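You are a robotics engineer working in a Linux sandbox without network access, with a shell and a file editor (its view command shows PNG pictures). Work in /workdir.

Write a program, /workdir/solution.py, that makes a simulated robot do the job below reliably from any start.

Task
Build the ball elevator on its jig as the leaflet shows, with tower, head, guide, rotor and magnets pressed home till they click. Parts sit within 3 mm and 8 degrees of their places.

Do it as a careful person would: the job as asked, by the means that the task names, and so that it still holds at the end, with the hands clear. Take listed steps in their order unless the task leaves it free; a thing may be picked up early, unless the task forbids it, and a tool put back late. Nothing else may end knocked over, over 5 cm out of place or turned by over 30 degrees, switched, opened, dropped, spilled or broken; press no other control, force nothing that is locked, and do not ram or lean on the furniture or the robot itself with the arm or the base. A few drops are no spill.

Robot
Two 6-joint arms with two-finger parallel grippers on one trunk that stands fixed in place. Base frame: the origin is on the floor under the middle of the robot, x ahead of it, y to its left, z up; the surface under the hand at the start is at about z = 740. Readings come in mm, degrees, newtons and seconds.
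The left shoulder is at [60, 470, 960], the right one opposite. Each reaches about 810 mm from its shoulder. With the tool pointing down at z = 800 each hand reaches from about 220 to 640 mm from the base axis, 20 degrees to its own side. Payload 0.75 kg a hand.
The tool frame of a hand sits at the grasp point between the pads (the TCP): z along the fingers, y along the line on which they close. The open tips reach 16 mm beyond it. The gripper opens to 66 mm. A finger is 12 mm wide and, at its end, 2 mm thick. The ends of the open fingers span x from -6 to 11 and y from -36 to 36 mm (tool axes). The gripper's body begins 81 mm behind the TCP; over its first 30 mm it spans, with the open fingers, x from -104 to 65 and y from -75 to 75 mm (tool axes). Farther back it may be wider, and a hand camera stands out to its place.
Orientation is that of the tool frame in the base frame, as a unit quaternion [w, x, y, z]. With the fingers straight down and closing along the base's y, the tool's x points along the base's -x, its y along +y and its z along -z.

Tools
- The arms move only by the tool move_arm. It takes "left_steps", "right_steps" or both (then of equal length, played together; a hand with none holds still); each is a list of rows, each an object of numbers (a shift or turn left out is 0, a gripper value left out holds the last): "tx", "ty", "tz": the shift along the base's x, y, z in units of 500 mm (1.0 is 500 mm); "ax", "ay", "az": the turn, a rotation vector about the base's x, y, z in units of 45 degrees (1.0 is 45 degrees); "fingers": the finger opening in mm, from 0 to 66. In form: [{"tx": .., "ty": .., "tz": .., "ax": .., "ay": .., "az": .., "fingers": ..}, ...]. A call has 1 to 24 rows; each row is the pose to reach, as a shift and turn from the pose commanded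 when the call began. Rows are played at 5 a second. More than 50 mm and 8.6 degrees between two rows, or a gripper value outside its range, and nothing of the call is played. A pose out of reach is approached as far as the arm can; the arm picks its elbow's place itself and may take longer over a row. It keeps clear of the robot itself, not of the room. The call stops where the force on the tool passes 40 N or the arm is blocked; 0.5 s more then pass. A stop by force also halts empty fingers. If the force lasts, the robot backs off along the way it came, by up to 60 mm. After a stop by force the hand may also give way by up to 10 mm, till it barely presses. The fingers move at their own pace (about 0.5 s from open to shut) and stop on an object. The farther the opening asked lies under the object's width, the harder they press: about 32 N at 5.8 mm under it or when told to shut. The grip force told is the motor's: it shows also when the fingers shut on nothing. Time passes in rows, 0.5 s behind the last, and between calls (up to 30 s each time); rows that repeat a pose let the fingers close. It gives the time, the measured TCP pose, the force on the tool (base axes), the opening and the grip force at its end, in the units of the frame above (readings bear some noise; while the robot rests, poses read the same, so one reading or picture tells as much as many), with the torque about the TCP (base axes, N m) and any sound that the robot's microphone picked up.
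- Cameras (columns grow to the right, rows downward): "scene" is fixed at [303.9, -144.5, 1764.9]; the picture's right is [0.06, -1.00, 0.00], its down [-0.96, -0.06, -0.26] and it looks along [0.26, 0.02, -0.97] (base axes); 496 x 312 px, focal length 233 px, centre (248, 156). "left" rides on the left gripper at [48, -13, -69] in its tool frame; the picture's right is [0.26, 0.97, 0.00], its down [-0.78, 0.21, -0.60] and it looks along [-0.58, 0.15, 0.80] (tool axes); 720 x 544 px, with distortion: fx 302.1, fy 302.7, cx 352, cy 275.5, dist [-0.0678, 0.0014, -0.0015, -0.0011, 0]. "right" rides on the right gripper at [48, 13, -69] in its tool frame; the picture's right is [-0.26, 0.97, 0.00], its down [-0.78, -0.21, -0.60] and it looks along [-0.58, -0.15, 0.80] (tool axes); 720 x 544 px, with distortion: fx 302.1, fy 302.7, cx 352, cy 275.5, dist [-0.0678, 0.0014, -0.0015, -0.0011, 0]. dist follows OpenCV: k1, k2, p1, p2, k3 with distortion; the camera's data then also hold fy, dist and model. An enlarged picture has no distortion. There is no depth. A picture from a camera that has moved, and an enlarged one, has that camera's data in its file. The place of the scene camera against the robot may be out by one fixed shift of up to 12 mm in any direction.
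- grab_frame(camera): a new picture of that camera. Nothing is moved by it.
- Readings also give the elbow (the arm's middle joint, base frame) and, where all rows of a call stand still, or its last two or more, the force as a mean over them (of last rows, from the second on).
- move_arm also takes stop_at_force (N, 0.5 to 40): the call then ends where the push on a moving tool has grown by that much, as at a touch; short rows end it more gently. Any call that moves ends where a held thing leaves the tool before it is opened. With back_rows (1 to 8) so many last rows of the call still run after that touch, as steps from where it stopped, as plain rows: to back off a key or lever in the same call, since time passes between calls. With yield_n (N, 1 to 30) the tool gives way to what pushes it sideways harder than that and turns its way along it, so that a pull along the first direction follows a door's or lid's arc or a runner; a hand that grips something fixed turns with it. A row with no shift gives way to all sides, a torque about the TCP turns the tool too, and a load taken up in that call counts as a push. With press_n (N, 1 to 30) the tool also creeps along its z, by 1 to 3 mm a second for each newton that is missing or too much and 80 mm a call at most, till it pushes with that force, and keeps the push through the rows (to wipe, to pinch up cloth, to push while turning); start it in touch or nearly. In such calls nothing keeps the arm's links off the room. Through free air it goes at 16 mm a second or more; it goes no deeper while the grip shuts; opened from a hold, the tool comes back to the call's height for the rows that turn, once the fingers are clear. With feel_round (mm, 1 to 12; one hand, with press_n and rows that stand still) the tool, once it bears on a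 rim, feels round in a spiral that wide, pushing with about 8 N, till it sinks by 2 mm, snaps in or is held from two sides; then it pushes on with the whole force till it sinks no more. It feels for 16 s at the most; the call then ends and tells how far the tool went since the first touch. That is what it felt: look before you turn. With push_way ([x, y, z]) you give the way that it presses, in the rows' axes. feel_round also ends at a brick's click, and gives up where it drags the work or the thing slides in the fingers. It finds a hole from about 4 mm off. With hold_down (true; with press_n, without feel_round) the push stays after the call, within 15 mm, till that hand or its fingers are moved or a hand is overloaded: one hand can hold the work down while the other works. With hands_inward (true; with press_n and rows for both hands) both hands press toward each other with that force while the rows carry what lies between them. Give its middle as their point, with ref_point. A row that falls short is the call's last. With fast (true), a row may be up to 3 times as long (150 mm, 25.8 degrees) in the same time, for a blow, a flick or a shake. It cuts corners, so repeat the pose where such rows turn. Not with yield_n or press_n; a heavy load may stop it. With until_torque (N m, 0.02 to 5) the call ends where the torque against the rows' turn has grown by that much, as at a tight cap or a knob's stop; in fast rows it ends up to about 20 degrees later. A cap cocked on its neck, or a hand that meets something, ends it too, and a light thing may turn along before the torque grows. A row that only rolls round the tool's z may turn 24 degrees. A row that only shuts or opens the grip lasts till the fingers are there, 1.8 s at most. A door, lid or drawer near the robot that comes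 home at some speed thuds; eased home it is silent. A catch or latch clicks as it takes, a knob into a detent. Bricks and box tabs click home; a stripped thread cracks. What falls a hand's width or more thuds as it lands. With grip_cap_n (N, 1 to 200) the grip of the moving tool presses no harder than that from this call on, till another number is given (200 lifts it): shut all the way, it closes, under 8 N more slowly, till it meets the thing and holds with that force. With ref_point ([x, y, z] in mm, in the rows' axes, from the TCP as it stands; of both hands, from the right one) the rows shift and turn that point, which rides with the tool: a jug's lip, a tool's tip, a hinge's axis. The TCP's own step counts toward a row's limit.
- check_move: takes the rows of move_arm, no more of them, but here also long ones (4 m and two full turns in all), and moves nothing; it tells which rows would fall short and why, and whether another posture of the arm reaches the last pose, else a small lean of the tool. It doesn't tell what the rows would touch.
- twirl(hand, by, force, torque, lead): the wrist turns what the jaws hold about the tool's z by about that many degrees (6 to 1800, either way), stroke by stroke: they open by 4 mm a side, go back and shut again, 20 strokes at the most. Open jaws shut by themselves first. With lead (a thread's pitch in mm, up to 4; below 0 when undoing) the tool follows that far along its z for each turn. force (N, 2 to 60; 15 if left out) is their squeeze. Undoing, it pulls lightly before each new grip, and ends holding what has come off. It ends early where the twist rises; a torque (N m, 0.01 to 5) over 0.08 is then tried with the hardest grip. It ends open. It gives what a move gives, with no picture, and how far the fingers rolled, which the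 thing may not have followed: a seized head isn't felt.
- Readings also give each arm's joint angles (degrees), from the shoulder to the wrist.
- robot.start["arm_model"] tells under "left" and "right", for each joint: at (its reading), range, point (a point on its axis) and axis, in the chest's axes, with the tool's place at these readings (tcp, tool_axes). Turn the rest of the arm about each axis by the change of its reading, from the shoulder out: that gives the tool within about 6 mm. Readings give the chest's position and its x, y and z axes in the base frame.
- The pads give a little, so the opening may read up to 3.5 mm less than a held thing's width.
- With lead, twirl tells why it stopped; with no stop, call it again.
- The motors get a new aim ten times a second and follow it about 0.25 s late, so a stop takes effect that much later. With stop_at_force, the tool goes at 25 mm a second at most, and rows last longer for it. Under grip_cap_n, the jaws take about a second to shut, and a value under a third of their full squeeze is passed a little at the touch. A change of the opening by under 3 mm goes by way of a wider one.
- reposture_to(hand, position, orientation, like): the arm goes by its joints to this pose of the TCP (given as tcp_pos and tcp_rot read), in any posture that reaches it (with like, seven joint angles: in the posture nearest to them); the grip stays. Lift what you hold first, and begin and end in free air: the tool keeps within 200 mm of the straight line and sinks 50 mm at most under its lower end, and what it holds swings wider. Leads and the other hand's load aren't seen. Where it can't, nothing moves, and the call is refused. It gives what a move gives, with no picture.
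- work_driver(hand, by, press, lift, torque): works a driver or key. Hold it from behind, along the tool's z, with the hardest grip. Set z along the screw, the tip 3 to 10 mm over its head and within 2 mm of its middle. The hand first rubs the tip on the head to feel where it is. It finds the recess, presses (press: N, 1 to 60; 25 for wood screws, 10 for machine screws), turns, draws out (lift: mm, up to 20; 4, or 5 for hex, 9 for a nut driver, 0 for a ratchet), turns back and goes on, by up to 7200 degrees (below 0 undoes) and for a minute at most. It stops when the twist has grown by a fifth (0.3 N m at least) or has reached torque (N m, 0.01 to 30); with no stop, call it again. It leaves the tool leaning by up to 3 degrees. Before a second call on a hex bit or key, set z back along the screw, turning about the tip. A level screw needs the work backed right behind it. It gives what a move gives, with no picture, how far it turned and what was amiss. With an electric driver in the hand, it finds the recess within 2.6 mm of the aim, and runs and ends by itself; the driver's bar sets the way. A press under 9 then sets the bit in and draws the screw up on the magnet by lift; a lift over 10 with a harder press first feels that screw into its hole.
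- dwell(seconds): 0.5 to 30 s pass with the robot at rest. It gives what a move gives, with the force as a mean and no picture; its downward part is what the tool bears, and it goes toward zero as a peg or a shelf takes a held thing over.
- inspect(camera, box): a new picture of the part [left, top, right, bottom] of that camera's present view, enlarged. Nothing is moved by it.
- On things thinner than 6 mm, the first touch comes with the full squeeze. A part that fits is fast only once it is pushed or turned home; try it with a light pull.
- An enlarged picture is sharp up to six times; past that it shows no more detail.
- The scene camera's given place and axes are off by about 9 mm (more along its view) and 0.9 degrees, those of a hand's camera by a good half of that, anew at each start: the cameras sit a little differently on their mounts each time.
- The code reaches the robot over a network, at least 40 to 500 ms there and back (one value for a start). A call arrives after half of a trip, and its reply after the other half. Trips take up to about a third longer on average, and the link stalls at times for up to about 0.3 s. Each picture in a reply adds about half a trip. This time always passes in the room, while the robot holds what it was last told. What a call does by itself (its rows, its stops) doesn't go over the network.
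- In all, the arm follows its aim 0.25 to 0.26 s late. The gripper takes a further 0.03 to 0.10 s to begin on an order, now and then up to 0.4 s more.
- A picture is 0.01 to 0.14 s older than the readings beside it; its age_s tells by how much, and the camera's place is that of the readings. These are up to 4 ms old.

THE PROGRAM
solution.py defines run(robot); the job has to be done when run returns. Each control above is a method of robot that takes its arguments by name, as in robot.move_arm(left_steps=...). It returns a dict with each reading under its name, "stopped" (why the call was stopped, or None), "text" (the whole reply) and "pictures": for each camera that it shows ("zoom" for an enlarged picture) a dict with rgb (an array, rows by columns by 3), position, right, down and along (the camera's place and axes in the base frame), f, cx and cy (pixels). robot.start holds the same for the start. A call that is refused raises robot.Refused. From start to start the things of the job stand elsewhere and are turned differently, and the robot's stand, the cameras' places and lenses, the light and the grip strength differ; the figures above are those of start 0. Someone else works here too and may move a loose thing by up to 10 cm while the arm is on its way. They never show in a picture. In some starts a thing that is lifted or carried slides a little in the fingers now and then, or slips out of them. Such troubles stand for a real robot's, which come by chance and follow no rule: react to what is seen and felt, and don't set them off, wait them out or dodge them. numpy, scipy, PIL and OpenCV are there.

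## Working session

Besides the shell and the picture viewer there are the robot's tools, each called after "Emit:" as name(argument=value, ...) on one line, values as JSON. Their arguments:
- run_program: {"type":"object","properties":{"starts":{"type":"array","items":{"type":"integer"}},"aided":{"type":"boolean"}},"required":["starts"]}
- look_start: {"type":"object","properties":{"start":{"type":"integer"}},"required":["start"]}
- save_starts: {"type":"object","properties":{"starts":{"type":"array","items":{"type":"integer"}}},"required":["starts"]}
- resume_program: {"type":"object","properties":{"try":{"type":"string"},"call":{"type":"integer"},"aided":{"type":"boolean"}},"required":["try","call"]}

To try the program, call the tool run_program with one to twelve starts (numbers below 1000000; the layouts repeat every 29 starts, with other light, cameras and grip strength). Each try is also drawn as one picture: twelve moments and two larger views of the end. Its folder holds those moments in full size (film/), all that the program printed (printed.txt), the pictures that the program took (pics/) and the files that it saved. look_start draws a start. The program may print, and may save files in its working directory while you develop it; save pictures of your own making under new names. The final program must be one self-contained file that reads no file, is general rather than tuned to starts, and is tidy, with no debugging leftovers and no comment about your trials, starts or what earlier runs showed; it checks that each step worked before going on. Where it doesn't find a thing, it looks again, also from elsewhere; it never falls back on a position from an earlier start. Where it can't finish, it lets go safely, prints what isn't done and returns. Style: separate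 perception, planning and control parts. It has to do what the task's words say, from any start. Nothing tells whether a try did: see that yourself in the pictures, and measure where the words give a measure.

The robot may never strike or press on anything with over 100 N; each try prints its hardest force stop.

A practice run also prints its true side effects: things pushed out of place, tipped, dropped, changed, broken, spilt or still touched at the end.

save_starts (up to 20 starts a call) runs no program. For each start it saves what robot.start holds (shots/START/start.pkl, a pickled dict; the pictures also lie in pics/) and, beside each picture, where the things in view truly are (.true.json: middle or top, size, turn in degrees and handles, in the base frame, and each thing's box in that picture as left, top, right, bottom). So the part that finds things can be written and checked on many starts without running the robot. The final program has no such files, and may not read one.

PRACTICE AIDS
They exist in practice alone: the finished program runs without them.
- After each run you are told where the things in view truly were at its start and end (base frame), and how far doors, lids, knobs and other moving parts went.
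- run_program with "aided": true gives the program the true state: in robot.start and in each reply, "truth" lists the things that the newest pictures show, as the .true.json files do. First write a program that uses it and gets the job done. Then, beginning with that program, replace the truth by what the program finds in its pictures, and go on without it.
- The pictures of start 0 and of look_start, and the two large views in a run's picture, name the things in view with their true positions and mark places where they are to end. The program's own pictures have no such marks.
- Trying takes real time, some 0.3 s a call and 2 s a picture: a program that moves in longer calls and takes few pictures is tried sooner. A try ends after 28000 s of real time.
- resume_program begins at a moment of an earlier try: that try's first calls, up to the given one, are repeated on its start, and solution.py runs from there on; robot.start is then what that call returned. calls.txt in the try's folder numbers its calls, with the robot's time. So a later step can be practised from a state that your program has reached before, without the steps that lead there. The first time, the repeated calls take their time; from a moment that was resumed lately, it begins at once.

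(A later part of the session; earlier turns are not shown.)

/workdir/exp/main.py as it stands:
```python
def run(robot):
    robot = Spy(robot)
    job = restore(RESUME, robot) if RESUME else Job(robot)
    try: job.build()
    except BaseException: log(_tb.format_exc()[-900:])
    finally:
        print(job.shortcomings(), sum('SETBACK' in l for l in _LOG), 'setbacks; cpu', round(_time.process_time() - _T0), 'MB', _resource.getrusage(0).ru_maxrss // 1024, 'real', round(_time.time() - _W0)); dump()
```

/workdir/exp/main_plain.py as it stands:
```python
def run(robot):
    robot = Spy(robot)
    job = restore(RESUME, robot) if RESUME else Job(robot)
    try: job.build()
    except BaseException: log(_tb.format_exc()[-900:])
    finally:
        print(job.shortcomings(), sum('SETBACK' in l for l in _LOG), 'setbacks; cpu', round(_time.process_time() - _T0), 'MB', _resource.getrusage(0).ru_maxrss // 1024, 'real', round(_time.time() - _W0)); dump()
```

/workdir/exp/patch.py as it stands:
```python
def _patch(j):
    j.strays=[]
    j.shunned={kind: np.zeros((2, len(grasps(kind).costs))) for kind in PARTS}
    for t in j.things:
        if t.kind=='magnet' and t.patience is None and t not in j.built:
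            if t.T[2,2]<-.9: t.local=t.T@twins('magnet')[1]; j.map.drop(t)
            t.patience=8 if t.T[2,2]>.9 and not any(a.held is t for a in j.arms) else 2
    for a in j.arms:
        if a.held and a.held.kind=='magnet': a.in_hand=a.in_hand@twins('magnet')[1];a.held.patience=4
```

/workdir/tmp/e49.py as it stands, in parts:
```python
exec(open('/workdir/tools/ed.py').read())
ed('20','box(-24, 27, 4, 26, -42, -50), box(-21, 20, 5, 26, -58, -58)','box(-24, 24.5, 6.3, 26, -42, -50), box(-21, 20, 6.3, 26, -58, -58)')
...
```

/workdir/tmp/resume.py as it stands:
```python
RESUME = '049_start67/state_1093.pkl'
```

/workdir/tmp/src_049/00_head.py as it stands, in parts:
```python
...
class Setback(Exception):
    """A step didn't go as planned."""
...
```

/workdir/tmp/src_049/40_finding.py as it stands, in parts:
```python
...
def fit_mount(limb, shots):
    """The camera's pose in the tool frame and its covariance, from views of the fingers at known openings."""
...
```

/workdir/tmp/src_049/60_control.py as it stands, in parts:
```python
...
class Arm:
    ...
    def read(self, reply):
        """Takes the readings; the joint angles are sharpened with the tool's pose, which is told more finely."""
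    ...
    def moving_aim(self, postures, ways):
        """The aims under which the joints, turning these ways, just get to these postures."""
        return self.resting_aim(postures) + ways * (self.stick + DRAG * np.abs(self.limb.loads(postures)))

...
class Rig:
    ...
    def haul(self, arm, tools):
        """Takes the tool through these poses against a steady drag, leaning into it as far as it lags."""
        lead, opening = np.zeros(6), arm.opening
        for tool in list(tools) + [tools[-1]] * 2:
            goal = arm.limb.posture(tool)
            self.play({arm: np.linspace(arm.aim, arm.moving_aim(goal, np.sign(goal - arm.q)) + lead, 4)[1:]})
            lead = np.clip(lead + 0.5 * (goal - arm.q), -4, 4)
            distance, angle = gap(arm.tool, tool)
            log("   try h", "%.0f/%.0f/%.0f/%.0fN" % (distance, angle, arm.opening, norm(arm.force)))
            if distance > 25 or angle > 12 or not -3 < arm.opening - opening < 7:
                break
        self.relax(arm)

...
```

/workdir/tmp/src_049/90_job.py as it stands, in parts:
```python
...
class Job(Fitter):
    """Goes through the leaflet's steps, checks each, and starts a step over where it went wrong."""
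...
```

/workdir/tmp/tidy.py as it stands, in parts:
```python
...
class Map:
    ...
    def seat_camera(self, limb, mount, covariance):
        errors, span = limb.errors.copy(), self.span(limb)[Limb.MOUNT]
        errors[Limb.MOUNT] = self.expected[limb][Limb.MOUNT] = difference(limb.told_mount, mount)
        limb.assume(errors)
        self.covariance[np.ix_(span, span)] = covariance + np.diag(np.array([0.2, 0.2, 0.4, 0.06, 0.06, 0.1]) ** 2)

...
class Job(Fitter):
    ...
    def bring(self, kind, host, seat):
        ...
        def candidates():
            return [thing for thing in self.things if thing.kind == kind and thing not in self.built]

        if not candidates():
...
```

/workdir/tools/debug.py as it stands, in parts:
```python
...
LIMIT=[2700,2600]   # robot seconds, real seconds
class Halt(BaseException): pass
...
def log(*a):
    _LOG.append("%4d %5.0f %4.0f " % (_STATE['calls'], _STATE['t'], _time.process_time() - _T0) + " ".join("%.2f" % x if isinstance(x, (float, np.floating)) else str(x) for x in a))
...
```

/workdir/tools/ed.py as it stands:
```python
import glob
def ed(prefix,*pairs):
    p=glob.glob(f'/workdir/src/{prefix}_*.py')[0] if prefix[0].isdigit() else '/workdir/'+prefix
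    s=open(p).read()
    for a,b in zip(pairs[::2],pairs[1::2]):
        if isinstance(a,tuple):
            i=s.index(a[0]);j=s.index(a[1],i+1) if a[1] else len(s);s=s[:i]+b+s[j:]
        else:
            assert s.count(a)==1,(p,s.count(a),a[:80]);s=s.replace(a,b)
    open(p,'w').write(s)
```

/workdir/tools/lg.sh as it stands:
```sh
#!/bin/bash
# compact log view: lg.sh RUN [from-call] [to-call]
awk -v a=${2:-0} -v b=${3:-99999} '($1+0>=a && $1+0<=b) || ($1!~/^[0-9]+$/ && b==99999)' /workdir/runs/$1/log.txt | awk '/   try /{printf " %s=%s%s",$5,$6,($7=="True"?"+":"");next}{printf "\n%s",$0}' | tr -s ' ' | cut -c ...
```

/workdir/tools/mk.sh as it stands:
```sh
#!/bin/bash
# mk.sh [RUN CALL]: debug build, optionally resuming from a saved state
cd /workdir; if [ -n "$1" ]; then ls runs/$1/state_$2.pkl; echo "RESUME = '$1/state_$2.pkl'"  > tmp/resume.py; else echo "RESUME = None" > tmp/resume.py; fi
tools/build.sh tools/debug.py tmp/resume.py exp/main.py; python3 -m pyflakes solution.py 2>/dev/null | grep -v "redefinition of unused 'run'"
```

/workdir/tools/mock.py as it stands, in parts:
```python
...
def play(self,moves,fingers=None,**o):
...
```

```bash
cd /workdir; W=260 tools/lg.sh 049_start67 174 523 | grep "gripped jig" | cut -c1-260; grep -h "try h" runs/049_*/log.txt | awk '{print $NF}' | cut -d/ -f3 | sort -n | uniq -c | awk '{printf "%s:%s ",$2,$1}'
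(cat exp/patch.py; cat <<'E'
_aud=Job.audit
def _audit(self,a):
    if self.rig.snaps>4 or self.setbacks>1: raise Halt('done')
    return _aud(self,a)
Job.audit=_audit
LIMIT[1]=480
E
sed 's/^    try: job.build()/    if RESUME: _patch(job)\n    try: job.build()/' exp/main_plain.py) > exp/main.py; tools/mk.sh 049_start67 1093; cp exp/main_plain.py exp/main.py
```

```text
 190 340 40 gripped jig 25.40 25.50 [ 1.95 -0.14 0.07 0.02 0.56 -0.5 ] h=2/2/26/17N
 220 390 44 gripped jig 25.40 25.50 [-0.57 0.16 0.47 -0.16 -0.1 -0.07] h=1/2/26/20N h=3/1/27/19N
 251 439 48 gripped jig 25.40 25.50 [ 0.32 0.71 -0.22 -0.09 0.35 -0.23] h=2/2/26/18N h=4/2/28/18N
 282 486 51 gripped jig 25.40 25.50 [ 1.17 -0.78 -0.51 0.09 0.55 -0.19] h=2/2/26/14N h=4/1/27/18N
 312 530 54 gripped jig 25.40 25.50 [ 1.12 0.39 -0.7 -0.06 0.65 -0.59] h=2/2/26/19N h=2/2/27/19N
 341 574 57 gripped jig 25.40 25.50 [ 0.77 -0.21 -0.26 -0.06 0.27 -0.05] h=2/2/26/18N h=4/1/27/10N
 373 623 61 gripped jig 25.40 25.50 [ 0.19 0.19 -0.17 -0.12 0.19 -0.35] h=2/2/26/18N
 403 668 64 gripped jig 25.40 25.50 [ 3.68 -0.45 1.14 -0.16 0.71 -0.55] h=3/0/26/14N
 432 710 67 gripped jig 25.40 25.50 [ 3.1 1.21 1.24 -0.2 0.61 -0.19] h=2/1/26/16N
 463 758 70 gripped jig 25.40 25.50 [ 0.15 -0.61 -0.18 -0.08 0.16 -0.05] h=2/2/26/18N h=3/1/27/13N
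 496 809 74 gripped jig 25.40 25.50 [ 0.01 -1.2 -0.62 0.23 0.37 0.13] h=2/1/26/15N h=3/1/26/15N h=3/1/26/13N h=4/1/26/11N h=3/0/26/12N h=1/0/26/13N h=1/0/26/11N h=2/0/26/12N h=2/0/26/12N h=2/0/26/12N h=2/0/26/9N h=1/0/26/10N jig=0.96/1.00 jig=0.99/1.00 jig=0.9
0:1 False:106 True:2 25:28 26:115 27:14 28:24 29:4 30:8 31:10 32:3 33:1 runs/049_start67/state_1093.pkl
3338 solution.py
```

```bash
cd /workdir; sed -n '189,195p;372,376p' runs/049_start67/calls.txt | cut -c1-260; awk '$1>=190 && $1<=196' runs/049_start67/log.txt | cut -c1-220; grep -n "def play" -A42 src/60_control.py
```

```text
189 338.3 s move_arm
190 339.5 s move_arm
191 340.8 s move_arm
192 342.4 s move_arm
193 343.3 s move_arm
194 345.3 s move_arm
195 349.5 s move_arm
372 622.0 s move_arm
373 623.2 s move_arm
374 624.3 s move_arm
375 626.0 s move_arm
376 626.9 s move_arm
 190   340   40    gripped jig 25.40 25.50 [ 1.95 -0.14  0.07  0.02  0.56 -0.5 ]
 191   341   40    try h 2/2/26/17N
 192   342   40    >> right joints allow a turn about the tool's z of: [150.0, -200.0]
 192   342   40    >> stopped in row 3 (right hand): the held thing left the tool; the commanded pose is now the measured one
125:    def play(self, moves, fingers=None, **options):
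126-        """Plays rows of joint aims for one arm or both; steps that are too long for a row are split."""
127-        moves = {arm: np.vstack([arm.aim, aims]) for arm, aims in moves.items()}
128-        lengths = np.max([[max(np.divide(gap(a, b), (47, 8.2))) for a, b in itertools.pairwise(arm.chain.tool(aims))]
129-                          for arm, aims in moves.items()], 0)
130-        times = np.concatenate([k + np.arange(1, n + 1) / n for k, n in enumerate(lengths.astype(int) + 1)])
131-        for chunk in np.array_split(times, (len(times) + 23) // 24):
132-            rows = {arm: np.array([np.interp(chunk, np.arange(len(aims)), joint) for joint in aims.T]).T
133-                    for arm, aims in moves.items()}
134-            steps = {arm.hand + "_steps": self.steps(arm, rows[arm], fingers) for arm in moves}
135-            reply = self.listen(self.robot.move_arm(**steps, **options))
136-            stopped = reply["stopped"]
137-            for arm in self.arms.values():
138-                arm.read(reply)
139-            for arm in moves:
140-                arm.aim = arm.reading - 0.8 * SAG * arm.limb.loads(arm.reading) if stopped else rows[arm][-1]
141-                arm.doubt[:, 0, 0] += bool(stopped)
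142-            if stopped:
143-                raise Setback(stopped)
144-
145-    @staticmethod
146-    def steps(arm, rows, fingers):
147-        origin, steps = arm.chain.tool(arm.aim), []
148-        for T in arm.chain.tool(rows):
149-            numbers = np.r_[(T[:3, 3] - origin[:3, 3]) / 500, turn_of(T @ inverse(origin)) / 45].round(7).tolist()
150-            steps.append(dict(zip(("tx", "ty", "tz", "ax", "ay", "az"), numbers)))
151-            if fingers is not None:
152-                steps[-1]["fingers"] = float(fingers)
153-        return steps
154-
155-    def follow(self, arm, path, speed=190.0, fingers=None, free=True, **options):
156-        """Moves along a dense path of postures and leaves the joints at rest."""
157-        rows, ways = arm.rows_along(path, speed)
158-        self.play({arm: np.vstack([arm.moving_aim(rows, ways), arm.resting_aim(rows[-1])])}, fingers, **options)
159-        if free:
160-            arm.learn(path[-1], ways[-1], norm(path[-1] - path[0]))
161-
162-    def run_up(self, arm, tool, way, afresh):
163-        """Draws back a little and comes to a pose moving this way, ready to go on.
164-
165-        Each joint thus meets the pose from a known side, which makes its friction repeat. The wrist's roll comes last,
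166-        since a turn that ends a move is played less exactly than the rest.
167-        """
```

Emit:
resume_program(try="049_start67", call=1093)

```text
start 67: the program ran to its end; ended at 1790 s after 88 calls; force stops 0; side effects: none; picture: runs/051_start67/film.png
truly, at the start (base frame, mm): elevator jig middle [527.0, 19.0, 747.0], turned -164.0 degrees; elevator foot middle [588.0, -385.0, 747.0], turned 77.0 degrees; motor cover middle [546.0, -93.0, 745.0], turned -103.0 degrees; gear motor middle [487.0, -237.0, 752.0], turned -31.0 degrees; elevator tower middle [438.0, -379.0, 776.0], turned 63.0 degrees; chute head middle [364.0, -275.0, 776.0], turned 22.0 degrees; curved ball guide middle [677.0, 301.0, 753.0], turned 75.0 degrees; three-armed rotor middle [459.0, 263.0, 755.0], turned 83.0 degrees; rod magnet middle [550.0, 150.0, 747.0], turned 116.0 degrees; rod magnet middle [411.0, 101.0, 745.0], turned 5.0 degrees; rod magnet middle [366.0, -8.0, 747.0], turned 116.0 degrees; elevator parts tray middle [435.0, -240.0, 749.0], turned -90.0 degrees; rotor parts tray middle [435.0, 230.0, 746.0], turned -90.0 degrees
truly, at the end (base frame, mm): elevator jig middle [459.0, -18.0, 747.0], turned -91.0 degrees; elevator foot middle [459.0, -17.0, 756.0], turned -91.0 degrees; motor cover middle [458.0, -53.0, 823.0], turned -90.0 degrees; elevator tower middle [459.0, -39.0, 790.0], turned -90.0 degrees; chute head middle [460.0, -32.0, 851.0], turned -90.0 degrees; curved ball guide middle [463.0, -15.0, 885.0], turned -90.0 degrees; three-armed rotor middle [458.0, -2.0, 813.0], turned 82.0 degrees; rod magnet middle [552.0, 150.0, 747.0], turned 114.0 degrees; rod magnet middle [373.0, 229.0, 749.0], turned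 120.0 degrees; rod magnet middle [366.0, -8.0, 747.0], turned 116.0 degrees; elevator parts tray middle [435.0, -240.0, 749.0], turned -90.0 degrees; rotor parts tray middle [435.0, 250.0, 746.0], turned -90.0 degrees; ball elevator leaflet middle [784.0, -33.0, 873.0], turned -99.0 degrees
['3 magnet not in', "the rotor wasn't heard to click", "the head wasn't heard to click"] 0 setbacks; cpu 14 MB 156 real 90
```

```bash
cd /workdir; W=260 tools/lg.sh 051_start67 1105 1200 | cut -c1-260; python3 - <<'E'
exec(open('/workdir/tools/ed.py').read())
ed('60', '''            self.play({arm: np.linspace(arm.aim, arm.moving_aim(goal, np.sign(goal - arm.q)) + lead, 4)[1:]})
            lead = np.clip''', '''            with suppress(Slipped):
                self.play({arm: np.linspace(arm.aim, arm.moving_aim(goal, np.sign(goal - arm.q)) + lead, 4)[1:]})
            lead = np.clip''',
'''raise Setback(stopped)''', '''raise (Slipped if "left the tool" in stopped else Setback)(stopped)''',
'''leaning into it as far as it lags."""''', '''leaning into it as far as it lags, while the fingers hold."""')
ed('00', '''class Missed(Setback):''', '''class Slipped(Setback):
    """What a hand held has shifted in the fingers or left them."""


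class Missed(Setback):''')
E
(cat exp/patch.py; cat <<'E'
_aud=Job.audit
def _audit(self,a):
    if any(t.kind=='magnet' for t in self.built) or self.setbacks>1: raise Halt('done')
    return _aud(self,a)
Job.audit=_audit
LIMIT[1]=480
E
sed 's/^    try: job.build()/    if RESUME: _patch(job)\n    try: job.build()/' exp/main_plain.py) > exp/main.py; tools/mk.sh 049_start67 1093; cp exp/main_plain.py exp/main.py
```

```text
 jig=0.99/0.60
1105 1673 4 jig at [458.57 -22.44] -91.52
1109 1681 6 audit 4 rot 96 z1.2 1.2/1 mot -1 z-1.5 1.5/10 gui 95 z-0.2 0.4/1 foo 90 z-0.1 0.4/1 cov 90 z-0.1 0.3/1 tow 82 z0.3 0.3/1 hea 80 z2.0 2.2/9 q=95
1110 1681 6 hold magnet 8.40 [ 0. -0. -0.1 -0. -0.2 -0. ]
1110 1681 6 SAVED 1110
1110 1681 8 SET DOWN [368.73 221.38 752.56] q=85
1112 1690 8 hold magnet 8.40 [-0.1 -0. 0. 0. -0.2 0. ] 0N=8.1/2.8 0N=7.7/3.1 2N=6.1/2.0 2N=4.5/1.4 2N=4.3/1.3
1128 1715 8 poses magnet [0.89 0.49]
1128 1715 8 pinpoint magnet 0.89 [0.2, 0.15] [368.75 221.65 749.03] rise -0.73
1128 1715 8 SAVED 1128
1128 1715 9 PRESS head [1.33 1.23]
1132 1721 10 line up 0.89 [0.4 1.6 0.8] t=-2.8,.3,2.1 t=-.2,-.6,.5
1137 1728 11 line up 0.85 [0.1 1.8 0.8] t=.0,1.0,.1
1141 1734 11 gripped head 39.40 40.15 [ 0.16 -0.45 -0.22 0.22 -0.03 0.1 ] 0N=1.0/0.9 2N=1.0/0.9 4N=0.9/0.7 7N=0.8/0.7 11N=-0.5/0.7 11N=-0.5/0.7 15N=-0.7/0.6 16N=-1.2/0.6 16N=-1.2/0.7 >>=POP
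1159 1758 12 audit 3 rot 96 z0.2 0.2/0 mot -1 z0.1 0.2/2 gui 90 z-0.2 0.4/1 foo 83 z-0.2 0.2/1 cov 88 z0.0 0.3/2 tow 73 z-0.1 0.3/1 hea 75 z0.8 0.8/1
1159 1758 12 SAVED 1159
1159 1758 13 PRESS tower [ inf 1.39]
1164 1769 13 line up 0.79 [-0.3 0.1 -0.4] t=-.2,.0,1.0
1168 1774 14 line up 0.86 [-0.4 -0.3 0.4] t=-1.0,-.2,.4 >>=SNAP
1172 1780 14 gripped tower 41.20 42 [ 0.47 -0.14 -0.44 0.05 0.12 -0.03] 0N=-0.5/0.5 2N=-0.6/0.5 4N=-0.7/0.7 7N=-0.9/1.1 10N=-1.0/1.2
1181 1790 14 Traceback (most recent call last):

runs/049_start67/state_1093.pkl
3338 solution.py
  File "<stdin>", line 12
    class Missed(Setback):''')
                          ^
SyntaxError: unterminated triple-quoted string literal (detected at line 12)
```

```bash
cd /workdir; cat > tmp/e1.py <<'EOF'
exec(open('/workdir/tools/ed.py').read())
Q='"'*3
ed('60', "            self.play({arm: np.linspace(arm.aim, arm.moving_aim(goal, np.sign(goal - arm.q)) + lead, 4)[1:]})\n",
 "            with suppress(Slipped):\n                self.play({arm: np.linspace(arm.aim, arm.moving_aim(goal, np.sign(goal - arm.q)) + lead, 4)[1:]})\n",
 "raise Setback(stopped)", 'raise (Slipped if "left the tool" in stopped else Setback)(stopped)',
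 "leaning into it as far as it lags.", "leaning into it as far as it lags, while the fingers hold.")
ed('00', "class Missed(Setback):", "class Slipped(Setback):\n    "+Q+"What a hand held has shifted in the fingers or left them."+Q+"\n\n\nclass Missed(Setback):")
EOF
python3 tmp/e1.py
(cat exp/patch.py; cat <<'E'
_aud=Job.audit
def _audit(self,a):
    if any(t.kind=='magnet' for t in self.built) or self.setbacks>1: raise Halt('done')
    return _aud(self,a)
Job.audit=_audit
LIMIT[1]=420
E
sed 's/^    try: job.build()/    if RESUME: _patch(job)\n    try: job.build()/' exp/main_plain.py) > exp/main.py; tools/mk.sh 049_start67 1093; cp exp/main_plain.py exp/main.py; grep -c Slipped solution.py
```

```text
runs/049_start67/state_1093.pkl
3343 solution.py
3
```

Emit:
resume_program(try="049_start67", call=1093)

```text
start 67: the program ran to its end; ended at 1881 s after 151 calls; force stops 0; side effects: none; picture: runs/052_start67/film.png
truly, at the start (base frame, mm): elevator jig middle [527.0, 19.0, 747.0], turned -164.0 degrees; elevator foot middle [588.0, -385.0, 747.0], turned 77.0 degrees; motor cover middle [546.0, -93.0, 745.0], turned -103.0 degrees; gear motor middle [487.0, -237.0, 752.0], turned -31.0 degrees; elevator tower middle [438.0, -379.0, 776.0], turned 63.0 degrees; chute head middle [364.0, -275.0, 776.0], turned 22.0 degrees; curved ball guide middle [677.0, 301.0, 753.0], turned 75.0 degrees; three-armed rotor middle [459.0, 263.0, 755.0], turned 83.0 degrees; rod magnet middle [550.0, 150.0, 747.0], turned 116.0 degrees; rod magnet middle [411.0, 101.0, 745.0], turned 5.0 degrees; rod magnet middle [366.0, -8.0, 747.0], turned 116.0 degrees; elevator parts tray middle [435.0, -240.0, 749.0], turned -90.0 degrees; rotor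 parts tray middle [435.0, 230.0, 746.0], turned -90.0 degrees
truly, at the end (base frame, mm): elevator jig middle [459.0, -18.0, 747.0], turned -91.0 degrees; elevator foot middle [458.0, -18.0, 756.0], turned -91.0 degrees; motor cover middle [458.0, -54.0, 823.0], turned -90.0 degrees; elevator tower middle [458.0, -40.0, 790.0], turned -90.0 degrees; chute head middle [460.0, -33.0, 851.0], turned -90.0 degrees; curved ball guide middle [463.0, -16.0, 885.0], turned -90.0 degrees; three-armed rotor middle [458.0, -4.0, 813.0], turned 81.0 degrees; rod magnet middle [552.0, 150.0, 747.0], turned 114.0 degrees; rod magnet middle [458.0, -6.0, 778.0], turned -2.0 degrees; rod magnet middle [366.0, -8.0, 747.0], turned 116.0 degrees; elevator parts tray middle [435.0, -240.0, 749.0], turned -90.0 degrees; rotor parts tray middle [436.0, 248.0, 746.0], turned -90.0 degrees; ball elevator leaflet middle [784.0, -33.0, 873.0], turned -99.0 degrees
['2 magnet not in', "the magnet wasn't heard to click"] 0 setbacks; cpu 22 MB 173 real 192
```

```bash
cd /workdir; python3 tools/ov.py 052_start67; grep "PICK\|SET DOWN\|FED\|SNAP\|POP\|pinpoint" runs/052_start67/log.txt | tr -s ' ' | cut -c1-140; cat tools/final.py; sed -n 60,99p src/70_bench.py
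```

```text
down | 1128@1715 press hea | 1159@1758 pick magL down | 1191@1810 pick magL SNAP h-1.1
1110 1681 7 SET DOWN [368.73 221.38 752.56]
1128 1715 8 pinpoint magnet 0.89 [0.2, 0.15] [370.9 219.68 749.03] rise -0.85
1159 1758 13 PICK magnet left [ 0.87 0. -0.5 ] [0. 1. 0.] 10
1172 1780 14 SET DOWN [373.76 224.28 744.83]
1191 1810 16 pinpoint magnet 0.85 [0.2, 0.15] [375.91 224.94 744. ] rise -0.75
1191 1810 17 PICK magnet left [-0.5 0. -0.87] [0. 1. 0.] 10
1237 1872 21 try >> SNAP
1238 1873 21 FED magnet [-0.9 0.2 -1.1 0.6 0.3 0.8] 5 0
"""Builds the tidy solution.py: src without the debug calls."""
import ast,glob,re,builtins,symtable,sys
src=''.join(open(f).read() for f in sorted(glob.glob('/workdir/src/*.py')))
def dbg(n):
    if isinstance(n,ast.Expr): return dbg(n.value)
    if isinstance(n,ast.Tuple): return bool(n.elts) and all(map(dbg,n.elts))
    if isinstance(n,ast.Call): return isinstance(n.func,ast.Name) and n.func.id in('log','keep','save')
    if isinstance(n,(ast.For,ast.If)): return all(map(dbg,n.body)) and not n.orelse
    return False
drop=set()
for n in ast.walk(ast.parse(src)):
    if isinstance(n,ast.stmt) and dbg(n): drop|=set(range(n.lineno,n.end_lineno+1))
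out='\n'.join(l for i,l in enumerate(src.split('\n'),1) if i not in drop and not l.endswith('# debug'))
out=re.sub(r'\n+(# =+\n# .*\n# =+\n)',r'\n\n\n\1',out);out=re.sub(r'\n{4,}','\n\n\n',out).rstrip()+'\n'
tree=ast.parse(out);top=symtable.symtable(out,'s','exec');known={s.get_name() for s in top.get_symbols() if s.is_assigned() or s.is_imported()}|set(dir(builtins))
def walk(t):
    for s in t.get_symbols():
        if s.is_global() and s.is_referenced() and s.get_name() not in known: print('UNDEFINED',s.get_name(),'in',t.get_name())
    for c in t.get_children(): walk(c)
walk(top)
for f in ast.walk(tree):
    if isinstance(f,ast.FunctionDef):
        ld={n.id for n in ast.walk(f) if isinstance(n,ast.Name) and isinstance(n.ctx,ast.Load)}
        un=({n.id for n in ast.walk(f) if isinstance(n,ast.Name)}|{a.arg for a in f.args.args})-ld-{'_','self'}
        if un: print('unused local',f.name,un)
names=[n.name for n in ast.walk(tree) if isinstance(n,(ast.FunctionDef,ast.ClassDef))]+list(known-set(dir(builtins)))
print('unused:',{n for n in names if len(re.findall(r'\b%s\b'%n,out))<2 and not n.startswith('__')},
      {n.attr for n in ast.walk(tree) if isinstance(n,ast.Attribute)}-{n.attr for n in ast.walk(tree) if isinstance(n,ast.Attribute) and isinstance(n.ctx,ast.Load)})
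print(out.count('\n'),'lines; longest',max(map(len,out.split('\n'))))
open(sys.argv[1] if len(sys.argv)>1 else '/workdir/solution.py','w').write(out)
            costs += np.abs(postures[:, 5] - roll) / 15
        spots = target + np.vstack([0 * Z, heading(range(0, 360, 60)) * min(radius or 0, 50) / 2])
        screens = [thing for thing in self.lying if thing.kind in PARTS and (radius or np.inf) < norm(thing.centre - target) < 200]
        costs += 8 * hidden_shares(spots, directions, screens)
        index = first_clear(arm.limb, postures, costs, arm.balls(), self.space(arm, other=False), self.margin)
        if index is None:
            raise Setback("no place to look from")
        neighbour = self.rig.other(arm)
        sight = np.pad(target + np.outer(np.linspace(0, away[index], 8), directions[index]), ((0, 0), (0, 1)))
        if Space([], arm_balls(neighbour.limb, neighbour.q, neighbour.balls())).gaps(sight, 60, False).min() < 60:
            self.go(neighbour, PARKED)
        self.go(arm, postures[index])
        return self.rig.look(arm, target, radius)

    def towards(self, arm, target, elevation, aside=0.0):
        """A direction from the target that leans towards the arm's shoulder."""
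        back = arm.limb.shoulder - target
        return heading(np.arctan2(back[1], back[0]) / RAD + aside, elevation)

    def calibrate(self):
        """Finds each camera's seat from its own fingers, then the joints' offsets from views of the jig."""
        for limb in self.limbs:
            limb.assume(Limb.USUAL)
        self.map, self.things, self.jig, self.margin = Map(self.limbs), [], None, 70.0
        for arm in self.arms:
            shots = []
            for opening, aside in ((16, -15), (WIDE_OPEN, 15)):
                self.rig.grip(arm, opening)
                shots.append((self.view(arm, MIDDLE, None, self.towards(arm, MIDDLE, 60, aside), 380), arm.opening))
            mount, covariance, support = fit_mount(arm.limb, shots)
            self.map.seat_camera(arm.limb, mount, covariance)
            log("mount", arm.hand, arm.limb.errors[12:], support)
            for view, _ in shots:
                self.sight_jig(view)
            if self.jig is None:
                self.spot_jig(arm, MIDDLE)
            self.circle_jig(arm, ((65, 0, 300, 0), (80, 0, 250, 110), (45, 0, 260, -30),
                                  (55, 75, 230, -110), (55, -75, 230, 60), (30, 10, 240, 0)))
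        self.circle_jig(self.arms[0], ((65, 30, 300, 0), (60, -30, 260, 0)))
        log("misses", np.sort(self.map.misses())[-4:], len(self.map.misses()))
```

```bash
cd /workdir; cat > tmp/e2.py <<'EOF'
exec(open('/workdir/tools/ed.py').read())
ed('90', "            return [thing for thing in self.things if thing.kind == kind and thing not in self.built]\n",
 "            loose = [thing for thing in self.things if thing.kind == kind and thing not in self.built]\n            return sorted(loose, key=lambda thing: thing.patience or 0, reverse=True)\n")
ed('70', "mount, covariance, support = fit_mount(arm.limb, shots)\n            self.map.seat_camera(arm.limb, mount, covariance)\n            log(\"mount\", arm.hand, arm.limb.errors[12:], support)", "self.map.seat_camera(arm.limb, *fit_mount(arm.limb, shots)[:2])")
EOF
python3 tmp/e2.py; grep -n "def fit_mount" -A22 src/40_finding.py | tail -8; sed -i 's/^LIMIT=.*/LIMIT=[2600,2350]   # robot seconds, real seconds/' tools/debug.py; python3 tools/final.py tmp/tidy.py; tools/mk.sh; tail -9 solution.py | head -4 | cut -c1-80; rm -rf tmp/src_053; cp -r src tmp/src_053
```

```text
24-def rest_pose(shape, attitude):
25-    """The pose of a part in this attitude with its centre over the origin and its lowest point on the level."""
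26-    T = pose(0 * Z, attitude) @ pose(-shape.centre)
27-    return shift(z=-apply(T, shape.corners)[:, 2].min()) @ T
28-
29-
30-@lru_cache(maxsize=None)
31-def rests(kind):
unused: {'run'} set()
3229 lines; longest 143
3326 solution.py
    return obj
RESUME = None
def run(robot):
    robot = Spy(robot)
```

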